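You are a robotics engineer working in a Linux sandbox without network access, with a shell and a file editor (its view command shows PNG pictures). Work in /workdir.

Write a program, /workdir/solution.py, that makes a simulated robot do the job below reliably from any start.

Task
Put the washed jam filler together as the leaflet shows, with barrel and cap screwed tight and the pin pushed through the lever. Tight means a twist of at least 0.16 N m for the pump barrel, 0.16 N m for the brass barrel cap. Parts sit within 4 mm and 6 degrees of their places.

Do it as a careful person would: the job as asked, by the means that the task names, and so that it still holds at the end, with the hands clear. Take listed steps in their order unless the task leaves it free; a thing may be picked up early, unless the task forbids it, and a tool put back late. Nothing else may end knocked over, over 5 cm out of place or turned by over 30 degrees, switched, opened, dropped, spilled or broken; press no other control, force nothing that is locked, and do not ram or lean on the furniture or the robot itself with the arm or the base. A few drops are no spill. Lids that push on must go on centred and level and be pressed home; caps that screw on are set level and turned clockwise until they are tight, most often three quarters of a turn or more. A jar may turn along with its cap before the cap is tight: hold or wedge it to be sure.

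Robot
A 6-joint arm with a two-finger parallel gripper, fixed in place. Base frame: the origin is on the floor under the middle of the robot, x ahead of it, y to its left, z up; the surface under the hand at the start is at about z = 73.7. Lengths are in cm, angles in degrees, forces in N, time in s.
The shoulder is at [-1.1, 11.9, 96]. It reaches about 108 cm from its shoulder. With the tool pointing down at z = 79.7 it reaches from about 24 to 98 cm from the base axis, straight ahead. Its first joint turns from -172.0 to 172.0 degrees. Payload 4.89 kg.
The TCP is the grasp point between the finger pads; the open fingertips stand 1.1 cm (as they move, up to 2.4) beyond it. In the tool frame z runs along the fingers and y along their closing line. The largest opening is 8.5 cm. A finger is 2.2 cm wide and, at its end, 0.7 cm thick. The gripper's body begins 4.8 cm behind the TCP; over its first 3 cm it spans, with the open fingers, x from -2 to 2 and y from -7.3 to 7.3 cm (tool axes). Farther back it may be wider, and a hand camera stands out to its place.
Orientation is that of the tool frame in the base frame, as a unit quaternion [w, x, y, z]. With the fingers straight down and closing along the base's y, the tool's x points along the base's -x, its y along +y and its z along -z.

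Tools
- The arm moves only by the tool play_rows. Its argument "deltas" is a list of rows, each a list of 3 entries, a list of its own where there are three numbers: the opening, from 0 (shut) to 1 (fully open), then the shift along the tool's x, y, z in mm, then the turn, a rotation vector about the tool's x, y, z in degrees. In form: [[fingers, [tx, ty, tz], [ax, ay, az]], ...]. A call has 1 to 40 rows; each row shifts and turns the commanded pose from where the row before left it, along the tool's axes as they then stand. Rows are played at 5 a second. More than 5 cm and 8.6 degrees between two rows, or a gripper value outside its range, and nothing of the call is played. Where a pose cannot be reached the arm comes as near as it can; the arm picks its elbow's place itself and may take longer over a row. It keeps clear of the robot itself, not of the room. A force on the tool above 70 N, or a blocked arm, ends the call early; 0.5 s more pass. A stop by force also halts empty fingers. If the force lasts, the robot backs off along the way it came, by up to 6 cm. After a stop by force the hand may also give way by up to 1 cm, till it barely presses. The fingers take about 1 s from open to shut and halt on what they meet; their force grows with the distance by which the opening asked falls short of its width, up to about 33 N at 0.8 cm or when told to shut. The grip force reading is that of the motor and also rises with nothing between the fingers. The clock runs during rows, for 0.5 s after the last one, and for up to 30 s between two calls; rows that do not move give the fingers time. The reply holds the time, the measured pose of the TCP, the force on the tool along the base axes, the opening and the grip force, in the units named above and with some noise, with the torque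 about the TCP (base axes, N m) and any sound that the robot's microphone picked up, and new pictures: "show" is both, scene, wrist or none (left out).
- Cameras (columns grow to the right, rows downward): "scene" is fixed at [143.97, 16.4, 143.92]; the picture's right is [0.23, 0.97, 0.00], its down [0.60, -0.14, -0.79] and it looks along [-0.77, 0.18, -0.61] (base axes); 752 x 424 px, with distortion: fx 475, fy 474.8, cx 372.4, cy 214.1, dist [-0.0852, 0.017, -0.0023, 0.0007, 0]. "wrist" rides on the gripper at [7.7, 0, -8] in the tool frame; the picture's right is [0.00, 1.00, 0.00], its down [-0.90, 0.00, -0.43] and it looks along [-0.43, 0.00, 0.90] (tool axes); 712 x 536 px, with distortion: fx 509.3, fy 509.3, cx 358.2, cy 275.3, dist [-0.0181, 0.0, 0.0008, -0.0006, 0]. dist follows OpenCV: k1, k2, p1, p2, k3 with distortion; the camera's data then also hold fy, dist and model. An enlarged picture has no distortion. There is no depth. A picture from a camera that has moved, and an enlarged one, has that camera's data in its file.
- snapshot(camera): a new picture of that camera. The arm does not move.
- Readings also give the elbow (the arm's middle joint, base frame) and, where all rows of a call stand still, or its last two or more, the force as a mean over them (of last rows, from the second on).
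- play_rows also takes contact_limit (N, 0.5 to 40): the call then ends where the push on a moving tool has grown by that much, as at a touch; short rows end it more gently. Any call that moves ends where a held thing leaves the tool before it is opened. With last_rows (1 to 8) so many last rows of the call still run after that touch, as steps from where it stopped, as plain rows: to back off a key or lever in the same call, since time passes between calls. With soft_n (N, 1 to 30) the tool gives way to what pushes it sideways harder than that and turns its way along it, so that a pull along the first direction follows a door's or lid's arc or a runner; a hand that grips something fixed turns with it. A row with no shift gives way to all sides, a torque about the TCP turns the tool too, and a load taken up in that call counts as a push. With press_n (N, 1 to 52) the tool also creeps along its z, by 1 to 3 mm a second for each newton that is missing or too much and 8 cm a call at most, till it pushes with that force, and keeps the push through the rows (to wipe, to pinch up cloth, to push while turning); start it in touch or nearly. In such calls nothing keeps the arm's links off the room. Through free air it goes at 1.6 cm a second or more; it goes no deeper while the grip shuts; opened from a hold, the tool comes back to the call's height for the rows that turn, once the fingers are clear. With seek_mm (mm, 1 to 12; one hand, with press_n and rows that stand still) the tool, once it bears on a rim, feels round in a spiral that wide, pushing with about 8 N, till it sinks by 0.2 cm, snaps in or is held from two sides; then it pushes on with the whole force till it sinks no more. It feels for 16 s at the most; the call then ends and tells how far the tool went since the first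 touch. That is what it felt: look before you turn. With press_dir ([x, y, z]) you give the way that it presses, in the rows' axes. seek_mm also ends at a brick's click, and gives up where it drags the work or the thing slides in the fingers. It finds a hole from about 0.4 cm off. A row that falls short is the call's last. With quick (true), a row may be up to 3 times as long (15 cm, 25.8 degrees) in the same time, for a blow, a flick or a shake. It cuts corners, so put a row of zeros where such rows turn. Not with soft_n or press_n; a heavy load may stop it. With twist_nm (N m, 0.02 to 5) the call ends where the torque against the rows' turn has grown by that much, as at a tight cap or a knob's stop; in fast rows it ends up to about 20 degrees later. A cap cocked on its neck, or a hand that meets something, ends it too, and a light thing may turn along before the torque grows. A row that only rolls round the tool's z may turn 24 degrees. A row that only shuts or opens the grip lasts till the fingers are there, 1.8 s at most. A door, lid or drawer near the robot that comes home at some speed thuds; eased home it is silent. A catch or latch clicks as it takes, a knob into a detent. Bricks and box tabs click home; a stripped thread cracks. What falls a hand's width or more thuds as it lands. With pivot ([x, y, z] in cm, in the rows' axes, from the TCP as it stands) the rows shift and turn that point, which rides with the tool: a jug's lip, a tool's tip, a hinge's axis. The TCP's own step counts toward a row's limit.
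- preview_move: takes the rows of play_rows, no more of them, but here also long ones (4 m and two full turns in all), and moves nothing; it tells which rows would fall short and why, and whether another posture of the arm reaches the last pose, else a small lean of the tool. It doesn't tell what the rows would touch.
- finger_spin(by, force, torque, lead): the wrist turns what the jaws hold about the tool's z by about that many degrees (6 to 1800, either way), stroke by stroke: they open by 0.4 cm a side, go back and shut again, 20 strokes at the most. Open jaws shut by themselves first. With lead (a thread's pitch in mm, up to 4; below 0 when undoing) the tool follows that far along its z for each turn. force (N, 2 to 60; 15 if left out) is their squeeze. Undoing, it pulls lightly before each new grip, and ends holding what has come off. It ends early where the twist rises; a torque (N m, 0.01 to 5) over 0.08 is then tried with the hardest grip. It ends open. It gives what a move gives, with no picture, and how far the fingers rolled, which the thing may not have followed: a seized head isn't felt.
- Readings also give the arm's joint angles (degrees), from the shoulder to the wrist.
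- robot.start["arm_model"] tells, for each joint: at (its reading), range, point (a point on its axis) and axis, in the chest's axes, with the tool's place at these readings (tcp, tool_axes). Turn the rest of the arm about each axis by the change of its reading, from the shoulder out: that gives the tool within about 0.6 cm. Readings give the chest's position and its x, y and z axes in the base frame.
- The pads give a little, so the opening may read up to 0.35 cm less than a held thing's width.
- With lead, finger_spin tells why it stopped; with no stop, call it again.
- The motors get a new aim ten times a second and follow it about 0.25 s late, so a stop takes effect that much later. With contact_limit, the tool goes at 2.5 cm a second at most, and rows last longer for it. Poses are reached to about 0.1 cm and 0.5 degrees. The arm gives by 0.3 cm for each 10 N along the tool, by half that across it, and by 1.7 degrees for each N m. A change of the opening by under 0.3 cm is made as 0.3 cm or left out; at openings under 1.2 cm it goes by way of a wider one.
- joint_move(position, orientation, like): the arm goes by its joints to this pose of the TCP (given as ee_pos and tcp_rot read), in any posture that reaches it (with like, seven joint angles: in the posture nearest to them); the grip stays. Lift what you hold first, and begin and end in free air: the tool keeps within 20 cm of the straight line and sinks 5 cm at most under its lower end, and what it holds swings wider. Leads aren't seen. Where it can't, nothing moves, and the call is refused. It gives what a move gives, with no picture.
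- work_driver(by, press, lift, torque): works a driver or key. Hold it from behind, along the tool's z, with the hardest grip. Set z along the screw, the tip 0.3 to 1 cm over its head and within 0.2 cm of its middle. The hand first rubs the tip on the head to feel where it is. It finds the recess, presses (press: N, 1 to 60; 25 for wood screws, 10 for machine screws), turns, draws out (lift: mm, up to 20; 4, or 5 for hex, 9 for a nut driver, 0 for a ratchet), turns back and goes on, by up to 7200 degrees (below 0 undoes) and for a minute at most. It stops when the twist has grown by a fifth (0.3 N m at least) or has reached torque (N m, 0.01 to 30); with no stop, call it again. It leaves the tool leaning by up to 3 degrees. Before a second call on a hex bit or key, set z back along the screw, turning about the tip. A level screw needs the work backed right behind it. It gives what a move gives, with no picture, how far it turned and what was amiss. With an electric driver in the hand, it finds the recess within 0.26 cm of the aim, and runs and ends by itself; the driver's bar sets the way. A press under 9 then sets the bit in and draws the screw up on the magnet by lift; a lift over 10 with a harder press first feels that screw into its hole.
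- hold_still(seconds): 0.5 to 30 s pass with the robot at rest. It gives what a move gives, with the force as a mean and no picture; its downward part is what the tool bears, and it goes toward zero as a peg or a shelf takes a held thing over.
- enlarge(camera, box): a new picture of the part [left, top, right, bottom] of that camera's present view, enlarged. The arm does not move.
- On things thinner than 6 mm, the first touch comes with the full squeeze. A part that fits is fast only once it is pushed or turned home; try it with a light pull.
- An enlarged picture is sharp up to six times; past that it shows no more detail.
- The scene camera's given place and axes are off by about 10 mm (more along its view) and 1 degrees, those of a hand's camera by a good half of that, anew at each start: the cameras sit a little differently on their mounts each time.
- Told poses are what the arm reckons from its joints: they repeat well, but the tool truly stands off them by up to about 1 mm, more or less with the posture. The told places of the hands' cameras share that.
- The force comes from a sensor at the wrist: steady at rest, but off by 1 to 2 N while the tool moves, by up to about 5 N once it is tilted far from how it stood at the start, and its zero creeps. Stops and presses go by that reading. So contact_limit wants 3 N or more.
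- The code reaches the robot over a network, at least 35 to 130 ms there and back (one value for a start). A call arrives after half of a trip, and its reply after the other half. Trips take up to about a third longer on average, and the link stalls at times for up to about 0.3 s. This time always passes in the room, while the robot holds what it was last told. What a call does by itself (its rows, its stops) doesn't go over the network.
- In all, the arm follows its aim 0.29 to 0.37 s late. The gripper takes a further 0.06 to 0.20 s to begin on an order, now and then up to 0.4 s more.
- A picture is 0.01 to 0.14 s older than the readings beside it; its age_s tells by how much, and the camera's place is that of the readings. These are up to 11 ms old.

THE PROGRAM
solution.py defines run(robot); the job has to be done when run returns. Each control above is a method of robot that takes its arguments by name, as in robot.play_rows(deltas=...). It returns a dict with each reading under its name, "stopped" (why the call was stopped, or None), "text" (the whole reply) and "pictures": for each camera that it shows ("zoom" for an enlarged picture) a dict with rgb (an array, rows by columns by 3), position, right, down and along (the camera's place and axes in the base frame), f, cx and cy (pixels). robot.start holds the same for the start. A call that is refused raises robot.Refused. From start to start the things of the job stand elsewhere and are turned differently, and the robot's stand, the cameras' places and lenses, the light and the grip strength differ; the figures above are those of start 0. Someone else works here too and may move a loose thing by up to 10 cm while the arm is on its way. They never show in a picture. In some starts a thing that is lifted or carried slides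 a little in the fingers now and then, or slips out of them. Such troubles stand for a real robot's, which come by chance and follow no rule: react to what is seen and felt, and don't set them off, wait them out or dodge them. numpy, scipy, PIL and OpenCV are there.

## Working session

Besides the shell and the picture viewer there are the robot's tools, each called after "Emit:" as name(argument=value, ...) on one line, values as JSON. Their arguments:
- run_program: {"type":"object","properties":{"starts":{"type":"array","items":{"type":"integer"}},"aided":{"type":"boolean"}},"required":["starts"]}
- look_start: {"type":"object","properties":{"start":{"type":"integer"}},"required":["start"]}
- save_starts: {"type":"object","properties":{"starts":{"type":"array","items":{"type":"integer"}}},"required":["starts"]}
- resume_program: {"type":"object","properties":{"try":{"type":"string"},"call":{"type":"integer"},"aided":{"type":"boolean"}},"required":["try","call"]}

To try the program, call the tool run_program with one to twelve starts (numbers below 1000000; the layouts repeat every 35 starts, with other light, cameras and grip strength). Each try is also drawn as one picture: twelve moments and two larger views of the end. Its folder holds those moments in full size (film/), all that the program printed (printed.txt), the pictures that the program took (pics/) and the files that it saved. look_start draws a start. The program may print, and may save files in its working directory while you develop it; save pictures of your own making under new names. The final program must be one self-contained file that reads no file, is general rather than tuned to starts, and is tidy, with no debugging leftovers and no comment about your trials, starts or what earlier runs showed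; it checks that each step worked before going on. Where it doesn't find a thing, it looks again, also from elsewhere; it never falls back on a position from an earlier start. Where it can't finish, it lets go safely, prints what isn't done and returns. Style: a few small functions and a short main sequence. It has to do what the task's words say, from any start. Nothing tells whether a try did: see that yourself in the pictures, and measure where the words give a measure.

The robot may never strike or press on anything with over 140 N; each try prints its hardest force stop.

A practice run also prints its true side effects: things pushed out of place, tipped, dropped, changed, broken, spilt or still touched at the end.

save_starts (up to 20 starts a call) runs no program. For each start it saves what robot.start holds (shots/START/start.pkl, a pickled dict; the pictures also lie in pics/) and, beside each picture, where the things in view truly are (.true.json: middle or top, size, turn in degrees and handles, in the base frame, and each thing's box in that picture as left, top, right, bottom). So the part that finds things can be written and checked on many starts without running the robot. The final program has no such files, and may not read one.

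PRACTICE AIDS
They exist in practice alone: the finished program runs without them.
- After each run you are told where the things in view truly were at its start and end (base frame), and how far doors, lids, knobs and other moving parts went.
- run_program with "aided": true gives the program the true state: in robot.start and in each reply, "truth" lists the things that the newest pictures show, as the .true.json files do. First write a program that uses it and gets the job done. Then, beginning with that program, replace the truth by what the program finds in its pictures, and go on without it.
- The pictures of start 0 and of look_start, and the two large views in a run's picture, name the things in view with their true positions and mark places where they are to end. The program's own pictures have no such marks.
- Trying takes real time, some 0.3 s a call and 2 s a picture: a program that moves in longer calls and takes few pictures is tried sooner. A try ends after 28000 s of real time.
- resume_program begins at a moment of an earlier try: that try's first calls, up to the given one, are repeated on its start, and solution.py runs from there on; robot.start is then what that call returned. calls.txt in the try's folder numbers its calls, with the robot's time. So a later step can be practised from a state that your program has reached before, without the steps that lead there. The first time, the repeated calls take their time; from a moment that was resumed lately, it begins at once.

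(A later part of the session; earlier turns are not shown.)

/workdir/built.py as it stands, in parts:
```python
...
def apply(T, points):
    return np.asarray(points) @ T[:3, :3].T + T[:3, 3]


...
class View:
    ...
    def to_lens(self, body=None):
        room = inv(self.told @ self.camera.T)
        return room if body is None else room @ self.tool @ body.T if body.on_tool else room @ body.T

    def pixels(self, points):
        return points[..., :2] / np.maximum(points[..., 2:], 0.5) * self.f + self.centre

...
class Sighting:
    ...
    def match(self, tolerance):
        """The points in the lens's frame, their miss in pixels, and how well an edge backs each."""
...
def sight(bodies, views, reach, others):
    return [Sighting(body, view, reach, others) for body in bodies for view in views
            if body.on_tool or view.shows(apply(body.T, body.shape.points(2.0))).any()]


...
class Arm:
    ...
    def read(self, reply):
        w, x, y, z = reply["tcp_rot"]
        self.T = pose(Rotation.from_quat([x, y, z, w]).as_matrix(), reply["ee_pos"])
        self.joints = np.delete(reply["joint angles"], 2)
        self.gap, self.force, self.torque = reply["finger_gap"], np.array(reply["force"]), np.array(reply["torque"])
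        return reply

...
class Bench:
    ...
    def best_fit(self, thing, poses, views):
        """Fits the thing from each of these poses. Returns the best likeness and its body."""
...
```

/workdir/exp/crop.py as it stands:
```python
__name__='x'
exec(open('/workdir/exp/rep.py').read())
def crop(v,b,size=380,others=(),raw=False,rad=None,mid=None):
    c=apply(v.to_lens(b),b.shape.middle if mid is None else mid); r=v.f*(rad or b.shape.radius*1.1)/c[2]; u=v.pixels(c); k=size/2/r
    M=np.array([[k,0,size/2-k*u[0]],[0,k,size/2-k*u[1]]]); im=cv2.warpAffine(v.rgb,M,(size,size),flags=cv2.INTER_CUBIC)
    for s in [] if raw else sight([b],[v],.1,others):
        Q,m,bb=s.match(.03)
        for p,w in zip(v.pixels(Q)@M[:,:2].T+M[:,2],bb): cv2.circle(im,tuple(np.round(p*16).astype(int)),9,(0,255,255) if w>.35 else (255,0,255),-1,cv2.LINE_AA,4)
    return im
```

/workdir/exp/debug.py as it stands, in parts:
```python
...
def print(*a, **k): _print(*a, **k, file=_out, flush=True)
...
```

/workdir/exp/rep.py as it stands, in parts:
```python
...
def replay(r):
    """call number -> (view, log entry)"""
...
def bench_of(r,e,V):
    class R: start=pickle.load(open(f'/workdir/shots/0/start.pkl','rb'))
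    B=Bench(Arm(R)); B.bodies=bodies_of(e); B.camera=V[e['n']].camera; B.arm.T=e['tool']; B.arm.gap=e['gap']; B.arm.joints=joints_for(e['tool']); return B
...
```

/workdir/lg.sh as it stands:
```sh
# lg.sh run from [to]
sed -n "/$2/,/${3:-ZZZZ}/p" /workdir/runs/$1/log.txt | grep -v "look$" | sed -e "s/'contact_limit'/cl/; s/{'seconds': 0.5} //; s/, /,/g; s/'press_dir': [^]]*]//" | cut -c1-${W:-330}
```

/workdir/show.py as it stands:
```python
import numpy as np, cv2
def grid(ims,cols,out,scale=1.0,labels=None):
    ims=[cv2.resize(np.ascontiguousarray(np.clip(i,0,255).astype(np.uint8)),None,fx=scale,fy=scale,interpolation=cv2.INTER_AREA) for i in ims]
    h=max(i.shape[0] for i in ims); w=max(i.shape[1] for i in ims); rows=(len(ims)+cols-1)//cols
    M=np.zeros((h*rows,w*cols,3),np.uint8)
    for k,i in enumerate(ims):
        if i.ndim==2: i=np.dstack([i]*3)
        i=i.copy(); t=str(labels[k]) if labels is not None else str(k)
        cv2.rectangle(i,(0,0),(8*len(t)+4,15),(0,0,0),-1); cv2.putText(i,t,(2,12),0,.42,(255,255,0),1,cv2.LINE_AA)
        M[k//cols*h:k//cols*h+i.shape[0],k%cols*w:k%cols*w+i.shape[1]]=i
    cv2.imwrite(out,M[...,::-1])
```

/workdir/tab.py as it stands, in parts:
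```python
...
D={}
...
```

```bash
cd /workdir && W=170 ./lg.sh 017_start0 "== pin" | head -50; echo; W=170 ./lg.sh 017_start8 "== nozzle" | head -50
```

```text
== pin after call 328
  #329 t735 play13  p[87.79,-0.6,86.21] F[0.6,0.9,0.5] M[-0.13,0.14,-0.02] g2.9/0.0 
  #330 t738 play3  p[87.79,-0.6,86.18] F[0.51,0.62,0.48] M[-0.08,0.1,-0.02] g8.5/0.0 
  #332 t741 play15  p[86.95,-5.06,86.14] F[-0.2,0.4,0.1] M[-0.05,0.0,-0.02] g8.5/0.1 
 fit pin 0.68 [89.34 -3.17 74.59] z[-0.68 -0.73  0.04] [331,333]
 plan 0.3s cost 1.3 open 3.6 tilt 2 q[-12.  59.  57. 115.  92. 121.] cost 0.7 open 3.6 tilt 0 q[ 14.  43.  62. 105.  90. -23.] [-1.79  0.    4.45] 
  #334 t744 play3  p[86.95,-5.05,86.13] F[-0.03,0.44,0.14] M[-0.05,0.03,-0.02] g3.6/0.1 
  #335 t750 play25  p[88.3,-4.26,81.43] F[0.2,0.6,0.6] M[-0.09,0.04,0.0] g3.6/0.0 
 fit pin 0.64 [89.19 -3.32 74.09] z[-0.66 -0.75  0.07] [336]
Trying again: the pin is no longer where it was.
  #337 t751 play3  p[90.85,-0.53,86.0] F[0.0,0.1,0.4] M[-0.01,0.01,-0.01] g3.6/0.0 
  #338 t753 play3  p[90.85,-0.53,86.01] F[-0.02,0.21,0.23] M[-0.02,0.0,-0.01] g8.47/0.2 
  #340 t757 play15  p[86.55,-2.13,86.03] F[0.7,0.3,0.2] M[-0.02,0.13,-0.01] g8.47/0.1 
 fit pin 0.66 [89.37 -3.19 74.54] z[-0.68 -0.73  0.01] [339,341]
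 plan 0.3s cost 1.2 open 3.6 tilt 0 q[-12.  58.  58. 116.  90. 120.] cost 1.0 open 3.6 tilt 0 q[ 14.  43.  62. 105.  90. -23.] [-2.04  0.    4.45] 
  #342 t760 play3  p[86.55,-2.12,86.02] F[0.72,0.4,0.22] M[0.0,0.14,-0.01] g3.57/0.1 
  #343 t764 play16  p[88.2,-4.49,81.55] F[-0.1,0.4,0.3] M[-0.07,0.02,0.0] g3.57/0.2 
 fit pin 0.66 [89.23 -3.34 74.12] z[-0.69 -0.72  0.06] [344]
Trying again: the pin is no longer where it was.
  #345 t766 play3  p[90.94,-0.62,86.05] F[-0.2,0.5,0.2] M[-0.08,-0.01,0.0] g3.57/0.0 
  #346 t769 play3  p[90.87,-0.5,86.02] F[-0.12,0.28,0.19] M[-0.02,0.01,-0.01] g8.5/0.0 
  #348 t773 play15  p[86.52,-2.24,85.96] F[1.0,0.6,0.0] M[-0.06,0.16,-0.02] g8.5/0.0 
 fit pin 0.64 [89.36 -3.17 74.59] z[-0.68 -0.73  0.01] [347,349]
 plan 0.3s cost 1.3 open 3.6 tilt 0 q[-12.  59.  58. 116.  90. 120.] cost 0.7 open 3.6 tilt 0 q[ 14.  43.  62. 105.  90. -23.] [-1.79  0.    4.45] 
  #350 t776 play3  p[86.53,-2.23,85.97] F[0.67,0.58,-0.02] M[-0.05,0.17,-0.03] g3.6/0.1 
  #351 t780 play16  p[88.22,-4.4,81.38] F[0.1,0.3,0.1] M[-0.05,0.04,0.01] g3.6/0.0 
 fit pin 0.65 [89.21 -3.27 74.17] z[-0.66 -0.75  0.06] [352]
Trying again: the pin is no longer where it was.
  #353 t781 play3  p[90.89,-0.51,86.03] F[-0.2,0.7,0.2] M[-0.11,-0.01,-0.01] g3.6/0.2 
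  #354 t783 play3  p[90.87,-0.51,86.0] F[-0.11,0.36,0.3] M[-0.05,0.01,-0.01] g8.5/0.2 
  #356 t787 play15  p[86.51,-2.17,86.04] F[0.5,0.7,0.4] M[-0.08,0.1,-0.02] g8.5/0.0 
 fit pin 0.64 [89.36 -3.2  74.53] z[-0.68 -0.73  0.01] [355,357]
 plan 0.5s cost 1.2 open 3.6 tilt 0 q[-12.  58.  58. 116.  90. 120.] cost 1.0 open 3.6 tilt 0 q[ 14.  43.  62. 105.  90. -23.] [-2.04  0.    4.45] 
  #358 t790 play3  p[86.51,-2.17,86.03] F[0.62,0.42,0.09] M[-0.05,0.11,-0.02] g3.64/0.1 
  #359 t794 play16  p[88.26,-4.47,81.54] F[0.1,0.6,0.4] M[-0.09,0.04,0.0] g3.64/0.1 
 fit pin 0.61 [89.23 -3.33 74.12] z[-0.68 -0.73  0.08] [360]
Trying again: the pin is no longer where it was.
  #361 t795 play3  p[90.88,-0.51,86.01] F[-0.4,0.1,0.1] M[-0.02,-0.05,-0.01] g3.64/0.0 
  #362 t797 play3  p[90.88,-0.53,86.02] F[-0.1,0.11,-0.05] M[-0.01,-0.02,-0.02] g8.5/0.1 
  #364 t801 play15  p[86.51,-2.15,85.9] F[0.6,0.9,-0.1] M[-0.12,0.11,-0.03] g8.5/0.0 
 fit pin 0.63 [89.37 -3.17 74.59] z[-0.68 -0.73  0.  ] [363,365]
 plan 0.3s cost 1.3 open 3.6 tilt 0 q[-12.  58.  58. 117.  90. 120.] cost 0.7 open 3.6 tilt 0 q[ 14.  43.  62. 105.  90. -23.] [-1.79  0.    4.45] 
  #366 t804 play3  p[86.52,-2.13,85.89] F[0.56,0.66,-0.11] M[-0.09,0.13,-0.03] g3.67/0.1 
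  #367 t808 play17  p[88.17,-4.47,81.43] F[0.1,0.9,-0.1] M[-0.14,0.04,0.0] g3.64/0.1 
 fit pin 0.59 [89.23 -3.31 74.23] z[-0.67 -0.74  0.04] [368]
Trying again: the pin is no longer where it was.
  #369 t810 play3  p[90.9,-0.56,86.07] F[0.1,0.2,0.1] M[-0.03,0.02,-0.01] g3.67/0.0 
  #370 t812 play3  p[90.89,-0.57,86.05] F[-0.07,0.15,-0.1] M[0.0,0.03,-0.01] g8.5/0.1 
  #372 t816 play15  p[86.5,-2.19,85.98] F[0.7,0.7,-0.1] M[-0.1,0.12,-0.03] g8.5/0.0 
 fit pin 0.64 [89.38 -3.16 74.62] z[-0.68 -0.73  0.  ] [371,373]

== nozzle after call 49
  #50 t109 play11  p[50.96,67.38,88.81] F[0.2,-0.6,0.7] M[0.07,0.04,0.04] g7.56/0.1 
  #51 t110 play3  p[50.96,67.38,88.82] F[-0.01,-0.67,0.57] M[0.06,-0.01,0.03] g8.53/0.0 
  #53 t114 play16  p[49.86,73.6,88.86] F[0.4,-0.4,0.6] M[0.06,0.05,0.03] g8.53/0.0 
 fit nozzle 0.71 [53.08 71.09 75.51] z[-0.87 -0.49 -0.03] [52,54]
 plan 0.8s cost 1.3 open 2.9 tilt 2 q[ 48.  60.  54. 116.  91.  18.] cost 1.2 open 2.9 tilt 0 q[ 61.  51.  67. 118.  90. 151.] [-1.54  0.    5.7 ] 
  #55 t118 play3  p[49.86,73.59,88.83] F[0.19,-0.36,0.64] M[0.06,0.04,0.03] g2.88/0.1 
  #56 t126 play27  p[52.16,70.43,82.05] F[-0.3,-0.6,-0.1] M[0.09,-0.04,0.02] g2.88/0.0 
 fit nozzle 0.56 [53.31 71.25 74.79] z[-0.86 -0.49 -0.17] [57]
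Trying again: the nozzle is no longer where it was.
  #58 t131 play19  p[51.08,67.6,88.67] F[-0.1,-0.3,0.1] M[0.03,0.0,0.04] g2.88/0.1 
  #59 t133 play3  p[51.08,67.6,88.68] F[-0.07,-0.39,0.2] M[0.04,0.0,0.04] g8.53/0.0 
  #61 t137 play16  p[49.95,73.69,88.69] F[0.0,-0.4,0.7] M[0.06,0.01,0.02] g8.53/0.0 
 fit nozzle 0.71 [53.06 71.09 75.53] z[-0.87 -0.5  -0.03] [60,62]
 plan 0.7s cost 1.2 open 2.9 tilt 2 q[ 48.  60.  54. 116.  91.  18.] cost 1.2 open 2.9 tilt 0 q[ 61.  51.  67. 118.  90. 151.] [-1.54  0.    5.7 ] 
  #63 t140 play3  p[49.95,73.69,88.7] F[0.11,-0.17,0.9] M[0.06,0.02,0.02] g2.84/0.0 
  #64 t148 play27  p[52.03,70.59,82.02] F[-0.3,0.0,0.4] M[0.01,-0.04,0.02] g2.84/0.1 
 fit nozzle 0.59 [53.33 71.23 74.77] z[-0.86 -0.49 -0.16] [65]
Trying again: the nozzle is no longer where it was.
  #66 t153 play19  p[51.05,67.53,88.71] F[-0.1,-0.8,1.2] M[0.09,0.0,0.03] g2.84/0.0 
  #67 t155 play3  p[51.05,67.53,88.71] F[-0.27,-0.74,1.12] M[0.07,-0.03,0.03] g8.53/0.1 
  #69 t160 play16  p[49.9,73.75,88.69] F[-0.3,-0.7,1.1] M[0.1,-0.02,0.03] g8.53/0.1 
 fit nozzle 0.72 [53.08 71.07 75.54] z[-0.87 -0.49 -0.03] [68,70]
 plan 0.6s cost 1.2 open 2.9 tilt 2 q[ 48.  60.  54. 116.  91.  18.] cost 1.2 open 2.9 tilt 0 q[ 61.  51.  67. 118.  90. 151.] [-1.54  0.    5.7 ] 
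  #71 t163 play3  p[49.91,73.75,88.69] F[-0.34,-1.03,0.74] M[0.14,-0.06,0.03] g2.81/0.0 
  #72 t170 play27  p[52.14,70.54,82.05] F[0.3,-0.5,0.8] M[0.07,0.04,0.03] g2.81/0.1 
 fit nozzle 0.56 [53.3  71.22 74.78] z[-0.86 -0.49 -0.16] [73]
Trying again: the nozzle is no longer where it was.
  #74 t176 play19  p[51.04,67.55,88.66] F[0.2,-0.6,0.7] M[0.07,0.04,0.04] g2.81/0.1 
  #75 t178 play3  p[51.04,67.55,88.66] F[0.1,-0.79,0.65] M[0.1,-0.01,0.04] g8.53/0.1 
  #77 t182 play16  p[49.9,73.65,88.76] F[0.0,-0.7,0.9] M[0.11,0.02,0.03] g8.53/0.0 
 fit nozzle 0.71 [53.07 71.09 75.54] z[-0.87 -0.49 -0.03] [76,78]
 plan 0.7s cost 1.2 open 2.9 tilt 2 q[ 48.  60.  54. 116.  91.  18.] cost 1.2 open 2.9 tilt 0 q[ 61.  51.  67. 118.  90. 151.] [-1.54  0.    5.7 ] 
  #79 t185 play3  p[49.91,73.64,88.77] F[0.05,-0.76,0.86] M[0.13,0.04,0.03] g2.88/0.1 
  #80 t193 play27  p[52.08,70.57,82.05] F[0.0,-0.3,0.1] M[0.04,0.0,0.02] g2.88/0.1 
 fit nozzle 0.60 [53.31 71.23 74.79] z[-0.86 -0.49 -0.16] [81]
Trying again: the nozzle is no longer where it was.
  #82 t197 play15  p[51.05,67.58,88.72] F[0.2,-0.2,0.6] M[0.01,0.03,0.04] g2.88/0.0 
  #83 t199 play3  p[51.05,67.58,88.72] F[0.32,-0.29,0.62] M[0.01,0.1,0.04] g8.48/0.1 
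  #85 t203 play16  p[49.95,73.71,88.68] F[0.5,-0.5,0.4] M[0.08,0.08,0.02] g8.48/0.0 
 fit nozzle 0.72 [53.1  71.09 75.5 ] z[-0.87 -0.5  -0.04] [84,86]
 plan 0.9s cost 1.4 open 2.9 tilt 2 q[ 48.  60.  54. 116.  91.  18.] cost 1.2 open 2.9 tilt 0 q[ 61.  51.  67. 118.  90. 151.] [-1.54  0.    5.7 ] 
  #87 t207 play3  p[49.96,73.71,88.7] F[0.33,-0.53,0.51] M[0.06,0.06,0.02] g2.88/0.0 
  #88 t215 play27  p[52.16,70.5,82.02] F[0.0,-0.4,0.3] M[0.06,0.0,0.02] g2.88/0.0 
 fit nozzle 0.56 [53.32 71.25 74.79] z[-0.86 -0.49 -0.17] [89]
Trying again: the nozzle is no longer where it was.
  #90 t220 play19  p[51.06,67.58,88.66] F[0.0,-1.1,0.5] M[0.15,0.02,0.04] g2.88/0.0 
  #91 t222 play3  p[51.06,67.58,88.68] F[-0.06,-0.98,0.47] M[0.12,0.01,0.03] g8.53/0.0 
  #93 t226 play16  p[49.95,73.68,88.74] F[-0.1,-0.4,0.6] M[0.05,0.0,0.02] g8.53/0.0 
 fit nozzle 0.71 [53.09 71.09 75.54] z[-0.87 -0.49 -0.03] [92,94]
```

```bash
cd /workdir && W=170 ./lg.sh 017_start18 "== lever" | grep -v "^  #.*play[0-9]*  p" | head -90
```

```text
== lever after call 333
 fit lever 0.81 [68.41 61.64 74.1 ] z[-0.96 -0.28  0.04] [336,338]
 plan 0.8s cost 0.9 open 3.2 tilt 2 q[ 36.  66.  42. 106.  90.  20.] cost 0.4 open 3.2 tilt 0 q[ 16.  50.  75. 125.  90.  16.] [-0.   -1.89  9.2 ] stopover
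 fit lever 0.84 [68.5  61.66 73.94] z[-0.96 -0.28  0.01] [341]
  #342 t778 play11 {cl: 5} p[66.83,61.15,76.12] F[-1.3,0.2,0.4] M[-0.02,-0.19,0.01] g3.21/0.0 
 fit lever 0.90 [68.47 61.63 73.81] z[-0.96 -0.27  0.06] [343]
  #345 t783 play8 {cl: 15} p[66.78,61.19,79.16] F[-1.2,0.0,-1.5] M[0.0,-0.14,-0.01] g1.19/33.5 
   held 0.89 [-0.06 -0.05  0.02] [-0.2 -0.1  0.3] loose 0.85 [0.01 0.   0.62] [-0.2  7.5 -0.1] 0.4s
   held 0.88 [-0.03 -0.    0.03] [-0.1 -0.2 -0.1] loose 0.82 [-0.03  0.    0.14] [-0.2  0.6 -0.1] 0.4s
  #349 t790 play7 {cl: 4} p[73.93,33.86,76.94] F[-1.0,-0.1,-0.9] M[0.02,-0.1,0.0] g1.19/34.1 
  #350 t792 play6 {cl: 4} p[73.94,33.95,76.32] F[-0.8,1.0,0.8] M[-0.04,-0.03,-0.03] g1.19/33.6 
 fit lever 0.77 [75.69 34.03 74.05] z[-1.   -0.01  0.03] [355,357]
 fit lever 0.88 [75.67 34.05 74.06] z[-1.   -0.01  0.04] [360]
  #361 t811 play12 {cl: 4} p[69.9,34.69,77.61] F[-0.6,0.1,0.2] M[-0.02,-0.1,0.0] g0.0/27.3 stopped in row 12: the force on the tool changed by as much as was asked; the c
  #362 t814 play8 {'press_n': 6,} p[69.9,34.7,77.59] F[-2.07,0.05,5.6] M[-0.08,-0.05,-0.01] g0.0/27.6 
 fit lever 0.72 [75.77 32.45 74.37] z[-1.   -0.02  0.  ] [367,369]
 plan 0.2s cost 1.1 open 3.0 tilt 1 q[ 15.  53.  69. 122.  90.  14.] cost 1.0 open 3.0 tilt 0 q[ 58.  32.  81. 113.  90.  65.] [-2.04  0.    6.2 ] 
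 fit lever 0.83 [75.96 32.52 73.94] z[-1.   -0.02 -0.02] [372]
Trying again: the lever is no longer where it was.
 fit lever 0.75 [75.78 32.51 74.26] z[-1.   -0.02  0.01] [375,377]
 plan 0.2s cost 0.7 open 3.0 tilt 2 q[ 15.  54.  68. 120.  92.  14.] cost 1.0 open 3.0 tilt 0 q[ 58.  32.  81. 113.  90.  65.] [-2.04  0.    6.2 ] 
 fit lever 0.81 [75.97 32.48 73.85] z[-1.   -0.02 -0.03] [380]
Trying again: the lever is no longer where it was.
 fit lever 0.69 [75.78 32.57 74.33] z[-1.   -0.03  0.01] [383,385]
 plan 0.3s cost 1.3 open 3.0 tilt 2 q[ 15.  56.  65. 119.  92.  13.] cost 0.5 open 3.0 tilt 0 q[ 57.  33.  80. 113.  90.  64.] [-1.79  0.    4.6 ] 
 fit lever 0.58 [75.84 32.51 74.24] z[-1.   -0.02  0.  ] [388]
Trying again: the lever is no longer where it was.
 fit lever 0.74 [75.78 32.57 74.31] z[-1.   -0.03  0.01] [391,393]
 plan 0.3s cost 1.6 open 3.0 tilt 1 q[ 15.  55.  65. 119.  91.  13.] cost 0.5 open 3.0 tilt 0 q[ 57.  33.  80. 113.  90.  64.] [-1.79  0.    4.6 ] 
 fit lever 0.63 [75.83 32.51 74.22] z[-1.   -0.02 -0.  ] [396]
Trying again: the lever is no longer where it was.
 fit lever 0.73 [75.79 32.6  74.32] z[-1.   -0.03  0.01] [399,401]
 plan 0.2s cost 1.3 open 3.0 tilt 1 q[ 15.  55.  65. 119.  91.  13.] cost 0.5 open 3.0 tilt 0 q[ 57.  33.  80. 113.  90.  64.] [-1.79  0.    4.6 ] 
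 fit lever 0.63 [75.85 32.5  74.2 ] z[-1.   -0.02 -0.  ] [404]
Trying again: the lever is no longer where it was.
 fit lever 0.75 [75.77 32.56 74.32] z[-1.   -0.03  0.01] [407,409]
 plan 0.4s cost 1.6 open 3.0 tilt 2 q[ 15.  56.  64. 119.  91.  13.] cost 0.5 open 3.0 tilt 0 q[ 57.  33.  80. 113.  90.  64.] [-1.79  0.    4.6 ] 
 fit lever 0.62 [75.84 32.5  74.22] z[-1.   -0.02 -0.  ] [412]
Trying again: the lever is no longer where it was.
 fit lever 0.71 [75.78 32.6  74.33] z[-1.   -0.03  0.01] [415,417]
 plan 0.3s cost 1.2 open 3.0 tilt 1 q[ 15.  55.  65. 120.  91.  13.] cost 0.5 open 3.0 tilt 0 q[ 57.  33.  80. 113.  90.  64.] [-1.79  0.    4.6 ] 
 fit lever 0.58 [75.84 32.53 74.19] z[-1.   -0.02 -0.  ] [420]
Trying again: the lever is no longer where it was.
Traceback (most recent call last):
  File "solution.py",line 1619,in run
    try: _run(Spy(robot))
         ~~~~^^^^^^^^^^^^
  File "solution.py",line 1559,in run
    mount(bench,part)
    ~~~~~^^^^^^^^^^^^^
  File "solution.py",line 1591,in w
    t = time.process_time(); r = f(*a,**k); w.t = time.process_time() - t
                                 ~^^^^^^^^^
  File "solution.py",line 1551,in mount
    raise Failed(f"the {part.name} could not be fitted")
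<run_path>.Failed: the lever could not be fitted
```

```bash
cd /workdir && cat tab.py | head -20; python3 - <<'E'
from tab import D
for s,n in [(0,'pin'),(8,'nozzle'),(18,'lever')]:
    for k,v in D[s].items():
        if n in k or 'filler' in k or 'base' in k: print(s,k,v)
E
cat exp/rep.py; cat exp/dev.py; ls runs | tail -5; ls runs/017_start4
```

```text
import json,glob,pickle,numpy as np
D={}
for s in range(35):
    try: t=json.load(open(f'shots/{s}/pics/000_scene.true.json'))['things']
    except: continue
    w=json.load(open(f'shots/{s}/pics/000_wrist.true.json'))['things']
    D[s]={x['name']:x for x in t+w}
if __name__=='__main__':
  for n in D[0]:
    print(n, set(tuple(D[s][n]['size']) for s in D if n in D[s]))
    o=[]
    for s in D:
        if n in D[s]:
            x=D[s][n]; z0=D[s]['jam filler base']['foot_top_z'][0]
            o.append(f"{s}:r{np.hypot(*x['centre'][:2]):.0f} a{np.degrees(np.arctan2(x['centre'][1],x['centre'][0])):.0f} z{x['centre'][2]-z0:.1f} y{x['yaw']:.0f} t{x['tilt']}")
        else: o.append(f'{s}:--')
    print('   ',' | '.join(o))
  for s in D:
    st=pickle.load(open(f'shots/{s}/start.pkl','rb'))
    p=st['pictures']
0 jam filler base {'name': 'jam filler base', 'centre': [72.3, 34.6, 82.9], 'size': [16.0, 27.7, 18.3], 'yaw': 127.0, 'tilt': 0, 'foot_top_z': [73.7, 92.0], 'box': [184, 300, 468, 555]}
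0 pivot pin {'name': 'pivot pin', 'centre': [89.3, -3.2, 74.5], 'size': [1.6, 5.4, 1.6], 'yaw': -43.0, 'tilt': 11, 'foot_top_z': [73.6, 75.4]}
0 jam filler leaflet {'name': 'jam filler leaflet', 'centre': [29.3, 37.7, 87.0], 'size': [42.0, 19.3, 26.5], 'yaw': 130.0, 'tilt': 0, 'foot_top_z': [73.7, 100.2], 'box': [-10, -3, 536, 235]}
8 jam filler base {'name': 'jam filler base', 'centre': [33.5, 65.5, 83.4], 'size': [16.0, 27.7, 18.3], 'yaw': 180.0, 'tilt': 0, 'foot_top_z': [74.3, 92.6], 'box': [295, 373, 605, 555]}
8 filling nozzle {'name': 'filling nozzle', 'centre': [53.0, 71.2, 75.4], 'size': [2.3, 9.6, 2.3], 'yaw': -62.0, 'tilt': 34, 'foot_top_z': [73.6, 77.1], 'box': [462, 549, 470, 555]}
8 jam filler leaflet {'name': 'jam filler leaflet', 'centre': [4.2, 36.2, 87.5], 'size': [42.0, 19.3, 26.5], 'yaw': 177.0, 'tilt': 0, 'foot_top_z': [74.3, 100.8], 'box': [-8, -3, 216, 532]}
18 jam filler base {'name': 'jam filler base', 'centre': [31.6, 65.6, 82.4], 'size': [16.0, 27.7, 18.3], 'yaw': 173.0, 'tilt': 0, 'foot_top_z': [73.2, 91.5], 'box': [435, -3, 724, 125]}
18 pump lever {'name': 'pump lever', 'centre': [68.5, 61.7, 74.0], 'size': [16.4, 2.1, 2.1], 'yaw': -164.0, 'tilt': 90, 'foot_top_z': [72.7, 75.4], 'box': [500, 350, 543, 482]}
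exec(open('/workdir/exp/dev.py').read())
def rundir(r): return glob.glob(f'/workdir/runs/{r}')[0]
def replay(r):
    """call number -> (view, log entry)"""
    L=pickle.load(open(rundir(r)+'/log.pkl','rb')); cam=Body(None,L[-1]['camera'],[.6]*3+[.4]*3); cam.prior=np.eye(4)
    class Lazy(dict):
        def __missing__(s,n):
            e=E[n]; s[n]=View(load(F[sorted(E).index(n)]),cam,e['tool'],e['gap']); s[n].n=n; return s[n]
    F=sorted(glob.glob(rundir(r)+'/pics/*_zoom.png'),key=lambda f:int(f.split('/')[-1].split('_')[0]))
    E={e['n']:e for e in L}
    return Lazy(),E
def bodies_of(e): return {globals()[k]:Body(globals()[k].shape,T,globals()[k].doubt) for k,T in e['bodies'].items()}
def held_of(e): return [] if e['held'] is None else [Body(globals()[e['part']].shape,e['held'],on_tool=True)]
def bench_of(r,e,V):
    class R: start=pickle.load(open(f'/workdir/shots/0/start.pkl','rb'))
    B=Bench(Arm(R)); B.bodies=bodies_of(e); B.camera=V[e['n']].camera; B.arm.T=e['tool']; B.arm.gap=e['gap']; B.arm.joints=joints_for(e['tool']); return B
if __name__=='__main__' and len(sys.argv)>2:
    V,E=replay(sys.argv[1]); ims=[]; ns=[int(a) for a in sys.argv[3:]]; keys=sorted(E)
    for n in ns:
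        e=E[abs(n)]; nxt=E[keys[min(keys.index(abs(n))+1,len(keys)-1)]]
        bs=[b for t,b in bodies_of(nxt if e['held'] is None and nxt['held'] is None else e).items() if t is not table]+held_of(e)
        ims.append(draw(V[n],bs,1,bs) if n>0 else V[-n].rgb)
    grid(ims,min(3,len(ims)),'/workdir/v/a.png',float(sys.argv[2]),[str(n) for n in ns])
import glob as _g
exec(compile(''.join(open(f).read() for f in sorted(_g.glob('/workdir/src/[a-z]_*.py'))),'/workdir/built.py','exec'))
open('/workdir/built.py','w').write(''.join(open(f).read() for f in sorted(_g.glob('/workdir/src/[a-z]_*.py'))))
import pickle, json, glob, sys, time
sys.path.insert(0,'/workdir')
from show import grid
from tab import D
np.set_printoptions(precision=2,suppress=True,linewidth=170)
def load(f):
    p=json.load(open(f.replace('.png','.json'))); p['rgb']=cv2.imread(f)[...,::-1].copy(); return p
def draw(v,bodies,up=1,others=()):
    im=cv2.resize(v.rgb,None,fx=up,fy=up,interpolation=cv2.INTER_CUBIC)
    for s in sight(bodies,[v],.1,others):
        Q,m,b=s.match(.03)
        for u,bb in zip(v.px(Q) if 0 else v.pixels(Q),b): cv2.circle(im,tuple(np.round(((u+.5)*up-.5)*16).astype(int)),14,(0,255,255) if bb>.35 else (255,0,255),-1,cv2.LINE_AA,4)
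    return im
TN=dict(pan='black drip pan',nozzle='filling nozzle',valve='red valve',spring='pump spring',barrel='pump barrel',piston='white piston',cap='brass barrel cap',lever='pump lever',pin='pivot pin',hopper='jam hopper',lid='orange hopper lid',base='jam filler base',leaflet='jam filler leaflet',rack='green drying rack',stand='green hopper stand')
def calibrated(s,run='007'):
    pics=pickle.load(open(f'runs/{run}_start{s}/survey.pkl','rb'))[2]
    cam=Body(None,np.eye(4),[.6]*3+[.3]*3); views=[View(p,cam,8.5) for p in pics[:-1]]
    mean=View(dict(pics[0],rgb=np.mean([p['rgb'] for p in pics[:-1]],0).astype(np.uint8)),cam); hand=Body(fingers(8.5),np.eye(4),on_tool=True); res=[]
    for x,y in itertools.product((-.5,0,.5),(-.7,0,.7)):
        cam.T=shift(x,y,0); res.append((fit([hand],[mean],(.8,.4,.15,.06),free=[cam]),cam.T))
    q,cam.T=max(res,key=lambda r:r[0])
    t=D[s][TN['base']]; base=Body(BASE,shift(t['centre'][:2],t['foot_top_z'][0])@turn(Z,t['yaw'])@shift(2,.35,0),(1,1,1,.05,.05,3))
    for reach in (.6,.3,.12):
        ss=sight([base],views,reach,())+sight([hand],[mean],reach,())
        for sh in (.5,.35,.25,.18,.18): adjust(ss,[base,cam],reach*sh)
    return views,cam,base,pics[-1]
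def tune(make,p,steps,cases,tol=.1,rounds=2):
    """coordinate search of shape parameters; cases=[(body,views)]"""
    p=list(p)
    def sc(p):
        sh=make(*p); tot=0
        for b,vs in cases:
            b.shape=sh; tot+=np.mean(np.concatenate([s.match(tol)[2] for s in sight([b],vs,tol*3,())]))
        return tot/len(cases)
    for r in range(rounds):
        best=sc(p)
        for k,st in enumerate(steps):
            p0=p[k]
            for d in (-3,-2,-1,1,2,3):
                q=list(p); q[k]=p0+d*st/2**r; x=sc(q)
                if x>best: best,p=x,q
        sc(p)
        print(np.round(p,2),round(best,3),[round(fit([b],vs,(tol*5,tol*2)),2) for b,vs in cases],flush=True)
    return p
016_start4
017_start0
017_start18
017_start4
017_start8
calls.txt
film
film.png
log.pkl
log.txt
mark.pkl
pics
printed.txt
solution.py
```

```bash
cd /workdir && W=200 ./lg.sh 017_start4 "== barrel" "== piston" | tail -60
```

```text
  #162 t341 play3  p[23.8,61.29,90.68] F[0.74,-0.32,0.22] M[0.01,0.11,-0.03] g5.76/0.0 
  #163 t342 play2  p[23.78,61.3,90.77] F[0.0,-0.4,0.4] M[0.05,-0.01,-0.01] g5.76/0.0 
 fit barrel 0.64 [23.75 61.2  83.16] z[-0. -0.  1.] [164]
  #165 t345 play11 {cl: 5} p[23.81,61.26,85.79] F[0.1,-0.4,0.4] M[0.07,-0.01,0.02] g5.76/0.0 
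 fit barrel 0.74 [23.81 61.31 83.18] z[0. 0. 1.] [166]
  #167 t347 play3  p[23.77,61.29,85.8] F[-0.14,0.14,1.02] M[0.05,0.0,0.0] g4.8/39.7 
  #168 t353 play24 {'press_n': 5,'twist_nm': 0.15} p[23.78,61.25,85.74] F[0.4,-0.6,3.2] M[-0.03,0.03,0.03] g4.8/39.1 
  #169 t354 play3  p[23.78,61.22,85.64] F[0.16,-0.16,0.87] M[0.02,-0.02,-0.01] g5.76/0.0 
  #170 t360 play26  p[23.79,61.25,85.89] F[0.6,-0.9,0.9] M[0.14,0.06,0.0] g5.76/0.0 
  #171 t362 play3  p[23.77,61.27,85.9] F[0.16,-0.48,1.02] M[0.11,-0.02,-0.01] g4.88/38.8 
  #172 t368 play24 {'press_n': 5,'twist_nm': 0.15} p[23.78,61.25,85.81] F[-2.4,-2.9,2.8] M[0.0,-0.03,0.02] g4.88/39.4 
  #173 t370 play3  p[23.78,61.25,85.82] F[0.26,0.07,0.3] M[-0.06,0.01,-0.01] g5.84/0.0 
  #174 t376 play26  p[23.81,61.29,85.71] F[0.3,0.1,2.0] M[-0.02,0.03,-0.01] g5.84/0.1 
  #175 t378 play3  p[23.8,61.3,85.72] F[-0.57,1.76,1.58] M[0.03,0.08,0.0] g4.88/39.3 
  #176 t383 play24 {'press_n': 5,'twist_nm': 0.15} p[23.79,61.2,85.65] F[-0.9,-2.0,4.7] M[0.02,0.04,0.03] g4.88/39.7 
  #177 t386 play3  p[23.79,61.21,85.65] F[-0.14,-0.56,0.35] M[0.03,-0.03,0.01] g5.84/0.1 
  #178 t392 play26  p[23.78,61.23,85.58] F[0.2,-1.2,0.3] M[0.15,0.01,0.02] g5.84/0.2 
  #179 t393 play3  p[23.77,61.24,85.59] F[-0.05,-1.04,0.4] M[0.11,-0.03,-0.01] g4.8/39.1 
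  #180 t399 play24 {'press_n': 5,'twist_nm': 0.15} p[23.75,61.27,85.53] F[-0.2,-1.2,3.7] M[0.1,0.08,0.04] g4.8/39.4 
  #181 t400 play3  p[23.81,61.32,85.42] F[0.39,-0.81,0.96] M[0.14,0.09,0.01] g5.76/0.0 
  #182 t406 play26  p[23.81,61.19,85.59] F[0.5,-1.0,0.4] M[0.14,0.04,-0.01] g5.76/0.1 
  #183 t408 play3  p[23.76,61.22,85.61] F[0.18,-0.55,0.75] M[0.09,0.11,-0.03] g4.88/39.4 
  #184 t415 play24 {'press_n': 5,'twist_nm': 0.15} p[23.76,61.27,85.55] F[-2.4,0.6,4.6] M[0.03,-0.05,0.04] g4.88/39.7 
  #185 t417 play3  p[23.76,61.28,85.56] F[-0.18,-0.52,0.53] M[0.05,0.0,0.0] g5.84/0.1 
  #186 t423 play26  p[23.78,61.22,85.4] F[0.1,-0.1,0.5] M[0.0,0.01,-0.01] g5.84/0.0 
  #187 t425 play3  p[23.74,61.26,85.42] F[-2.27,-0.06,0.59] M[0.11,0.04,0.0] g4.88/38.9 
  #188 t431 play24 {'press_n': 5,'twist_nm': 0.15} p[23.77,61.27,85.34] F[-4.4,-0.8,5.3] M[-0.03,-0.03,0.03] g4.88/39.2 
  #189 t433 play3  p[23.76,61.27,85.34] F[-0.13,-0.3,1.03] M[0.03,-0.07,0.0] g5.84/0.0 
  #190 t439 play26  p[23.88,61.22,85.37] F[-0.3,0.1,0.1] M[0.0,-0.04,-0.02] g5.84/0.0 
  #191 t441 play3  p[23.78,61.3,85.41] F[-1.92,1.46,1.4] M[-0.01,0.02,-0.05] g4.8/39.4 
  #192 t448 play24 {'press_n': 5,'twist_nm': 0.15} p[23.78,61.19,85.33] F[-1.7,1.0,4.1] M[-0.08,0.03,0.03] g4.8/39.1 
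  #193 t450 play3  p[23.78,61.19,85.34] F[0.56,0.05,0.29] M[0.01,0.1,-0.01] g5.76/0.0 
  #194 t456 play26  p[23.94,61.24,85.22] F[0.2,-0.4,0.2] M[0.04,0.01,-0.01] g5.76/0.1 
  #195 t458 play3  p[23.82,61.29,85.23] F[-1.37,1.46,0.7] M[0.2,0.19,-0.01] g4.88/39.0 
  #196 t463 play24 {'press_n': 5,'twist_nm': 0.15} p[23.79,61.2,85.16] F[-1.5,-1.0,4.8] M[0.01,0.01,0.03] g4.88/39.4 
  #197 t466 play3  p[23.79,61.2,85.16] F[0.09,-0.27,0.47] M[0.03,0.02,-0.02] g5.84/0.1 
  #198 t472 play26  p[23.83,61.29,85.2] F[-0.1,0.4,0.5] M[-0.07,-0.04,-0.02] g5.84/0.1 
  #199 t473 play3  p[23.78,61.3,85.2] F[-1.26,0.82,1.15] M[0.1,-0.05,0.0] g4.88/38.6 
  #200 t479 play24 {'press_n': 5,'twist_nm': 0.15} p[23.8,61.25,85.13] F[-0.7,-1.0,1.0] M[0.12,-0.01,-0.18] g4.88/39.3 stopped in row 22: the torque grew by the amount asked; the commanded pose is now
  #201 t480 play3  p[23.8,61.25,85.13] F[0.15,-1.08,0.43] M[0.1,0.03,0.17] g4.88/39.0 
  #202 t482 play3  p[23.8,61.25,85.13] F[-0.6,-0.76,1.0] M[0.05,-0.13,0.18] g4.88/39.2 
  #203 t483 play3  p[23.8,61.25,85.13] F[-0.28,-0.89,0.42] M[0.08,-0.02,0.2] g4.88/39.2 
  #204 t484 play3  p[23.8,61.25,85.13] F[0.53,-0.58,0.92] M[0.07,0.04,0.21] g4.88/39.3 
  #205 t486 play3  p[23.8,61.25,85.13] F[0.03,-0.43,0.9] M[-0.01,0.01,0.2] g4.88/39.7 
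  #206 t487 play3  p[23.8,61.25,85.13] F[0.23,-0.84,1.22] M[0.08,0.03,0.22] g4.88/39.1 
  #207 t488 play3  p[23.8,61.25,85.13] F[-0.22,-1.08,0.73] M[0.15,-0.04,0.22] g4.88/38.6 
  #208 t490 play3  p[23.8,61.25,85.13] F[0.11,-0.8,0.51] M[0.08,0.03,0.25] g4.88/39.8 
  #209 t491 play3  p[23.8,61.25,85.13] F[-0.37,-0.34,0.58] M[0.01,-0.09,0.24] g4.88/39.1 
  #210 t493 play3  p[23.8,61.25,85.12] F[0.46,-0.13,0.23] M[-0.04,0.05,0.26] g4.88/39.5 
  #211 t494 play3  p[23.8,61.24,85.12] F[0.35,-0.11,0.52] M[-0.05,0.06,0.29] g4.88/39.1 
  #212 t495 play3  p[23.8,61.24,85.12] F[0.19,-0.51,0.92] M[0.05,0.03,0.23] g4.88/39.1 
  #213 t497 play3  p[23.8,61.24,85.12] F[0.17,-0.59,1.51] M[0.05,-0.01,0.29] g4.88/39.1 
  #214 t498 play3  p[23.8,61.24,85.12] F[0.18,-0.62,1.21] M[0.09,0.02,0.27] g4.88/39.5 
  #215 t499 play3  p[23.8,61.24,85.12] F[0.22,-0.75,0.78] M[0.03,-0.03,0.3] g4.88/39.2 
  #216 t501 play3  p[23.8,61.24,85.12] F[0.72,-0.91,0.79] M[0.1,0.06,0.28] g4.88/39.3 
  #217 t502 play3  p[23.8,61.24,85.12] F[0.33,-0.62,1.02] M[0.07,0.02,0.32] g4.88/38.8 
  #218 t503 play3  p[23.79,61.25,85.12] F[0.4,-0.33,1.13] M[0.03,0.01,0.7] g4.88/39.0 
  #219 t506 play3  p[23.79,61.26,85.12] F[0.45,0.17,0.91] M[-0.1,0.03,0.0] g5.84/0.1 
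  #220 t508 play7  p[23.79,61.24,90.07] F[0.2,-0.2,-0.1] M[0.02,0.04,-0.03] g5.84/0.0 
== piston after call 220
```

```bash
cd /workdir && for r in 017_start0 017_start4 017_start18; do echo $r; grep -A27 "torque grew" runs/$r/log.txt | grep -v look | sed -E 's/.*p\[[^,]*, [^,]*, ([^]]*)\].*M\[[^,]*, [^,]*, ([^]]*)\] g([0-9.]*)\/([0-9.]*)(.{0,20}).*/\2(\3)\5/' | tr '\n' ' ' | cut -c1-1200; echo; grep -i -E "sound|crack|click|thud" runs/$r/log.txt | cut -c1-250; done; grep "torque grew" runs/017_start4/log.txt | head -1
```

```text
017_start0
-0.2(4.83) stopped in row 23:  0.22(4.83)  0.24(4.83)  0.26(4.83)  0.26(4.83)  0.27(4.83)  0.28(4.83)  0.29(4.83)  0.29(4.83)  0.31(4.83)  0.29(4.83)  0.3(4.83)  0.29(4.83)  0.31(4.83)  0.74(4.83)  -0.01(5.81)  -0.01(5.81)  == piston after call 204 0.02(5.81)  0.01(8.5)  -0.01(8.5)   fit piston 0.80 [51.88 34.75 76.59] z[-0.  0.  1.] [207, 209]  plan 0.1s cost 0.0 open 3.2 tilt 0 q[ 24.  29. 111. 139.  90.   1.] cost 0.0 open 3.2 tilt 0 q[ 19.  39.  73. 112.  90.   2.] [-0.    0.    5.74]  -0.01(3.25)  0.02(3.25)  -- -0.18(5.6) stopped in row 23:  0.19(5.6)  0.19(5.6)  0.21(5.6)  0.21(5.6)  0.23(5.6)  0.24(5.6)  0.24(5.6)  0.26(5.6)  0.26(5.6)  0.29(5.6)  0.29(5.6)  0.29(5.6)  0.28(5.6)  0.29(5.6)  0.3(5.6)  0.29(5.6)  0.33(5.6)  0.31(5.56)  0.3(5.56)  0.28(5.56)  0.27(5.56)  0.37(5.53)  0.51(5.53)  -0.01(6.47)  -0.02(6.47)  == lever after call 308 -0.02(6.47)  

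017_start4
-0.18(4.88) stopped in row 22:  0.17(4.88)  0.18(4.88)  0.2(4.88)  0.21(4.88)  0.2(4.88)  0.22(4.88)  0.22(4.88)  0.25(4.88)  0.24(4.88)  0.26(4.88)  0.29(4.88)  0.23(4.88)  0.29(4.88)  0.27(4.88)  0.3(4.88)  0.28(4.88)  0.32(4.88)  0.7(4.88)  0.0(5.84)  -0.03(5.84)  == piston after call 220 -0.01(5.84)  -0.02(8.52)  -0.01(8.52)   fit piston 0.87 [11.69 58.88 75.89] z[-0.  0.  1.] [223, 225] -- -0.19(5.56) stopped in row 23:  0.17(5.56)  0.18(5.56)  0.2(5.56)  0.21(5.56)  0.23(5.56)  0.24(5.56)  0.24(5.56)  0.26(5.56)  0.27(5.56)  0.28(5.56)  0.27(5.56)  0.31(5.56)  0.29(5.56)  0.29(5.56)  0.29(5.56)  0.28(5.56)  0.35(5.56)  0.34(5.56)  0.31(5.56)  0.41(5.53)  0.54(5.53)  -0.01(6.47)  0.0(6.47)  == lever after call 322 -0.01(6.47)  -0.01(8.48)  

017_start18
-0.16(4.81) stopped in row 24:  0.17(4.81)  0.17(4.81)  0.16(4.81)  0.19(4.81)  0.18(4.81)  0.21(4.81)  0.23(4.81)  0.25(4.81)  0.24(4.81)  0.27(4.81)  0.28(4.81)  0.28(4.81)  0.29(4.81)  0.27(4.81)  0.28(4.81)  0.28(4.81)  0.27(4.81)  0.29(4.81)  0.67(4.81)  0.05(5.75)  -0.02(5.75)  == piston after call 236 0.0(5.75)  0.0(8.53)  -0.04(8.53)  -- -0.21(5.51) stopped in row 24:  0.21(5.51)  0.23(5.51)  0.24(5.51)  0.25(5.51)  0.26(5.51)  0.24(5.51)  0.25(5.51)  0.27(5.51)  0.29(5.51)  0.28(5.51)  0.29(5.51)  0.28(5.51)  0.28(5.51)  0.29(5.51)  0.41(5.51)  0.63(5.51)  0.0(6.48)  -0.02(6.48)  == lever after call 333 0.0(6.48)  0.0(8.48)  -0.04(8.48)   fit lever 0.81 [68.41 61.64 74.1 ] z[-0.96 -0.28  0.04] [336, 338]  plan 0.8s cost 0.9 open 3.2 tilt 2 q[ 36.  66.  42. 106.  90.  20.] cost 0.4 open 3.2 tilt 0 q[ 16.  50.  75. 125.  90.  16.] [-0.   -1.89  9.2 ] stopover -0.04(3.21)  

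  #200 t479 play24 {'press_n': 5, 'twist_nm': 0.15} p[23.8, 61.25, 85.13] F[-0.7, -1.0, 1.0] M[0.12, -0.01, -0.18] g4.88/39.3 stopped in row 22: the torque grew by the amount asked; the commanded pose is now the measured one
```

```bash
cd /workdir && cat exp/crop.py; cat > exp/s1.py <<'E'
exec(open('/workdir/exp/rep.py').read().split("if __name__")[0]); exec(open('/workdir/exp/crop.py').read().split('\n',1)[1]) if 0 else None
from importlib import import_module
def crop2(v,b,bs,size=360,rad=None):
    c=apply(v.to_lens(b),b.shape.middle); u=v.pixels(c); r=(rad or b.shape.radius*1.2)*v.f/c[2]
    k=size/(2*r); M=np.array([[k,0,size/2-k*u[0]],[0,k,size/2-k*u[1]]])
    im=cv2.warpAffine(v.rgb,M,(size,size),flags=cv2.INTER_CUBIC)
    for s in sight(bs,[v],.1,()):
        Q,m,bk=s.match(.03)
        for p,bb in zip(v.pixels(Q),bk): cv2.circle(im,tuple(np.round((M@[*p,1])*16).astype(int)),18,(0,255,255) if bb>.35 else (255,0,255),-1,cv2.LINE_AA,4)
    return im
if __name__=='__main__':
  ims=[]
  for r,n,part in [('017_start0',336,pin),('017_start8',57,nozzle),('017_start18',372,lever)]:
    V,E=replay(r); B=bench_of(r,E[n],V); b=B.bodies[part]
    sc,seen=B.best_fit(part,[b.T],[V[n]])
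    ims+=[crop2(V[n],b,[],480),crop2(V[n],b,[b],480),crop2(V[n],b,[seen],480)]
  grid(ims,3,'/workdir/v/a.png',1)
E
python3 exp/s1.py
```

```text
__name__='x'
exec(open('/workdir/exp/rep.py').read())
def crop(v,b,size=380,others=(),raw=False,rad=None,mid=None):
    c=apply(v.to_lens(b),b.shape.middle if mid is None else mid); r=v.f*(rad or b.shape.radius*1.1)/c[2]; u=v.pixels(c); k=size/2/r
    M=np.array([[k,0,size/2-k*u[0]],[0,k,size/2-k*u[1]]]); im=cv2.warpAffine(v.rgb,M,(size,size),flags=cv2.INTER_CUBIC)
    for s in [] if raw else sight([b],[v],.1,others):
        Q,m,bb=s.match(.03)
        for p,w in zip(v.pixels(Q)@M[:,:2].T+M[:,2],bb): cv2.circle(im,tuple(np.round(p*16).astype(int)),9,(0,255,255) if w>.35 else (255,0,255),-1,cv2.LINE_AA,4)
    return im
```

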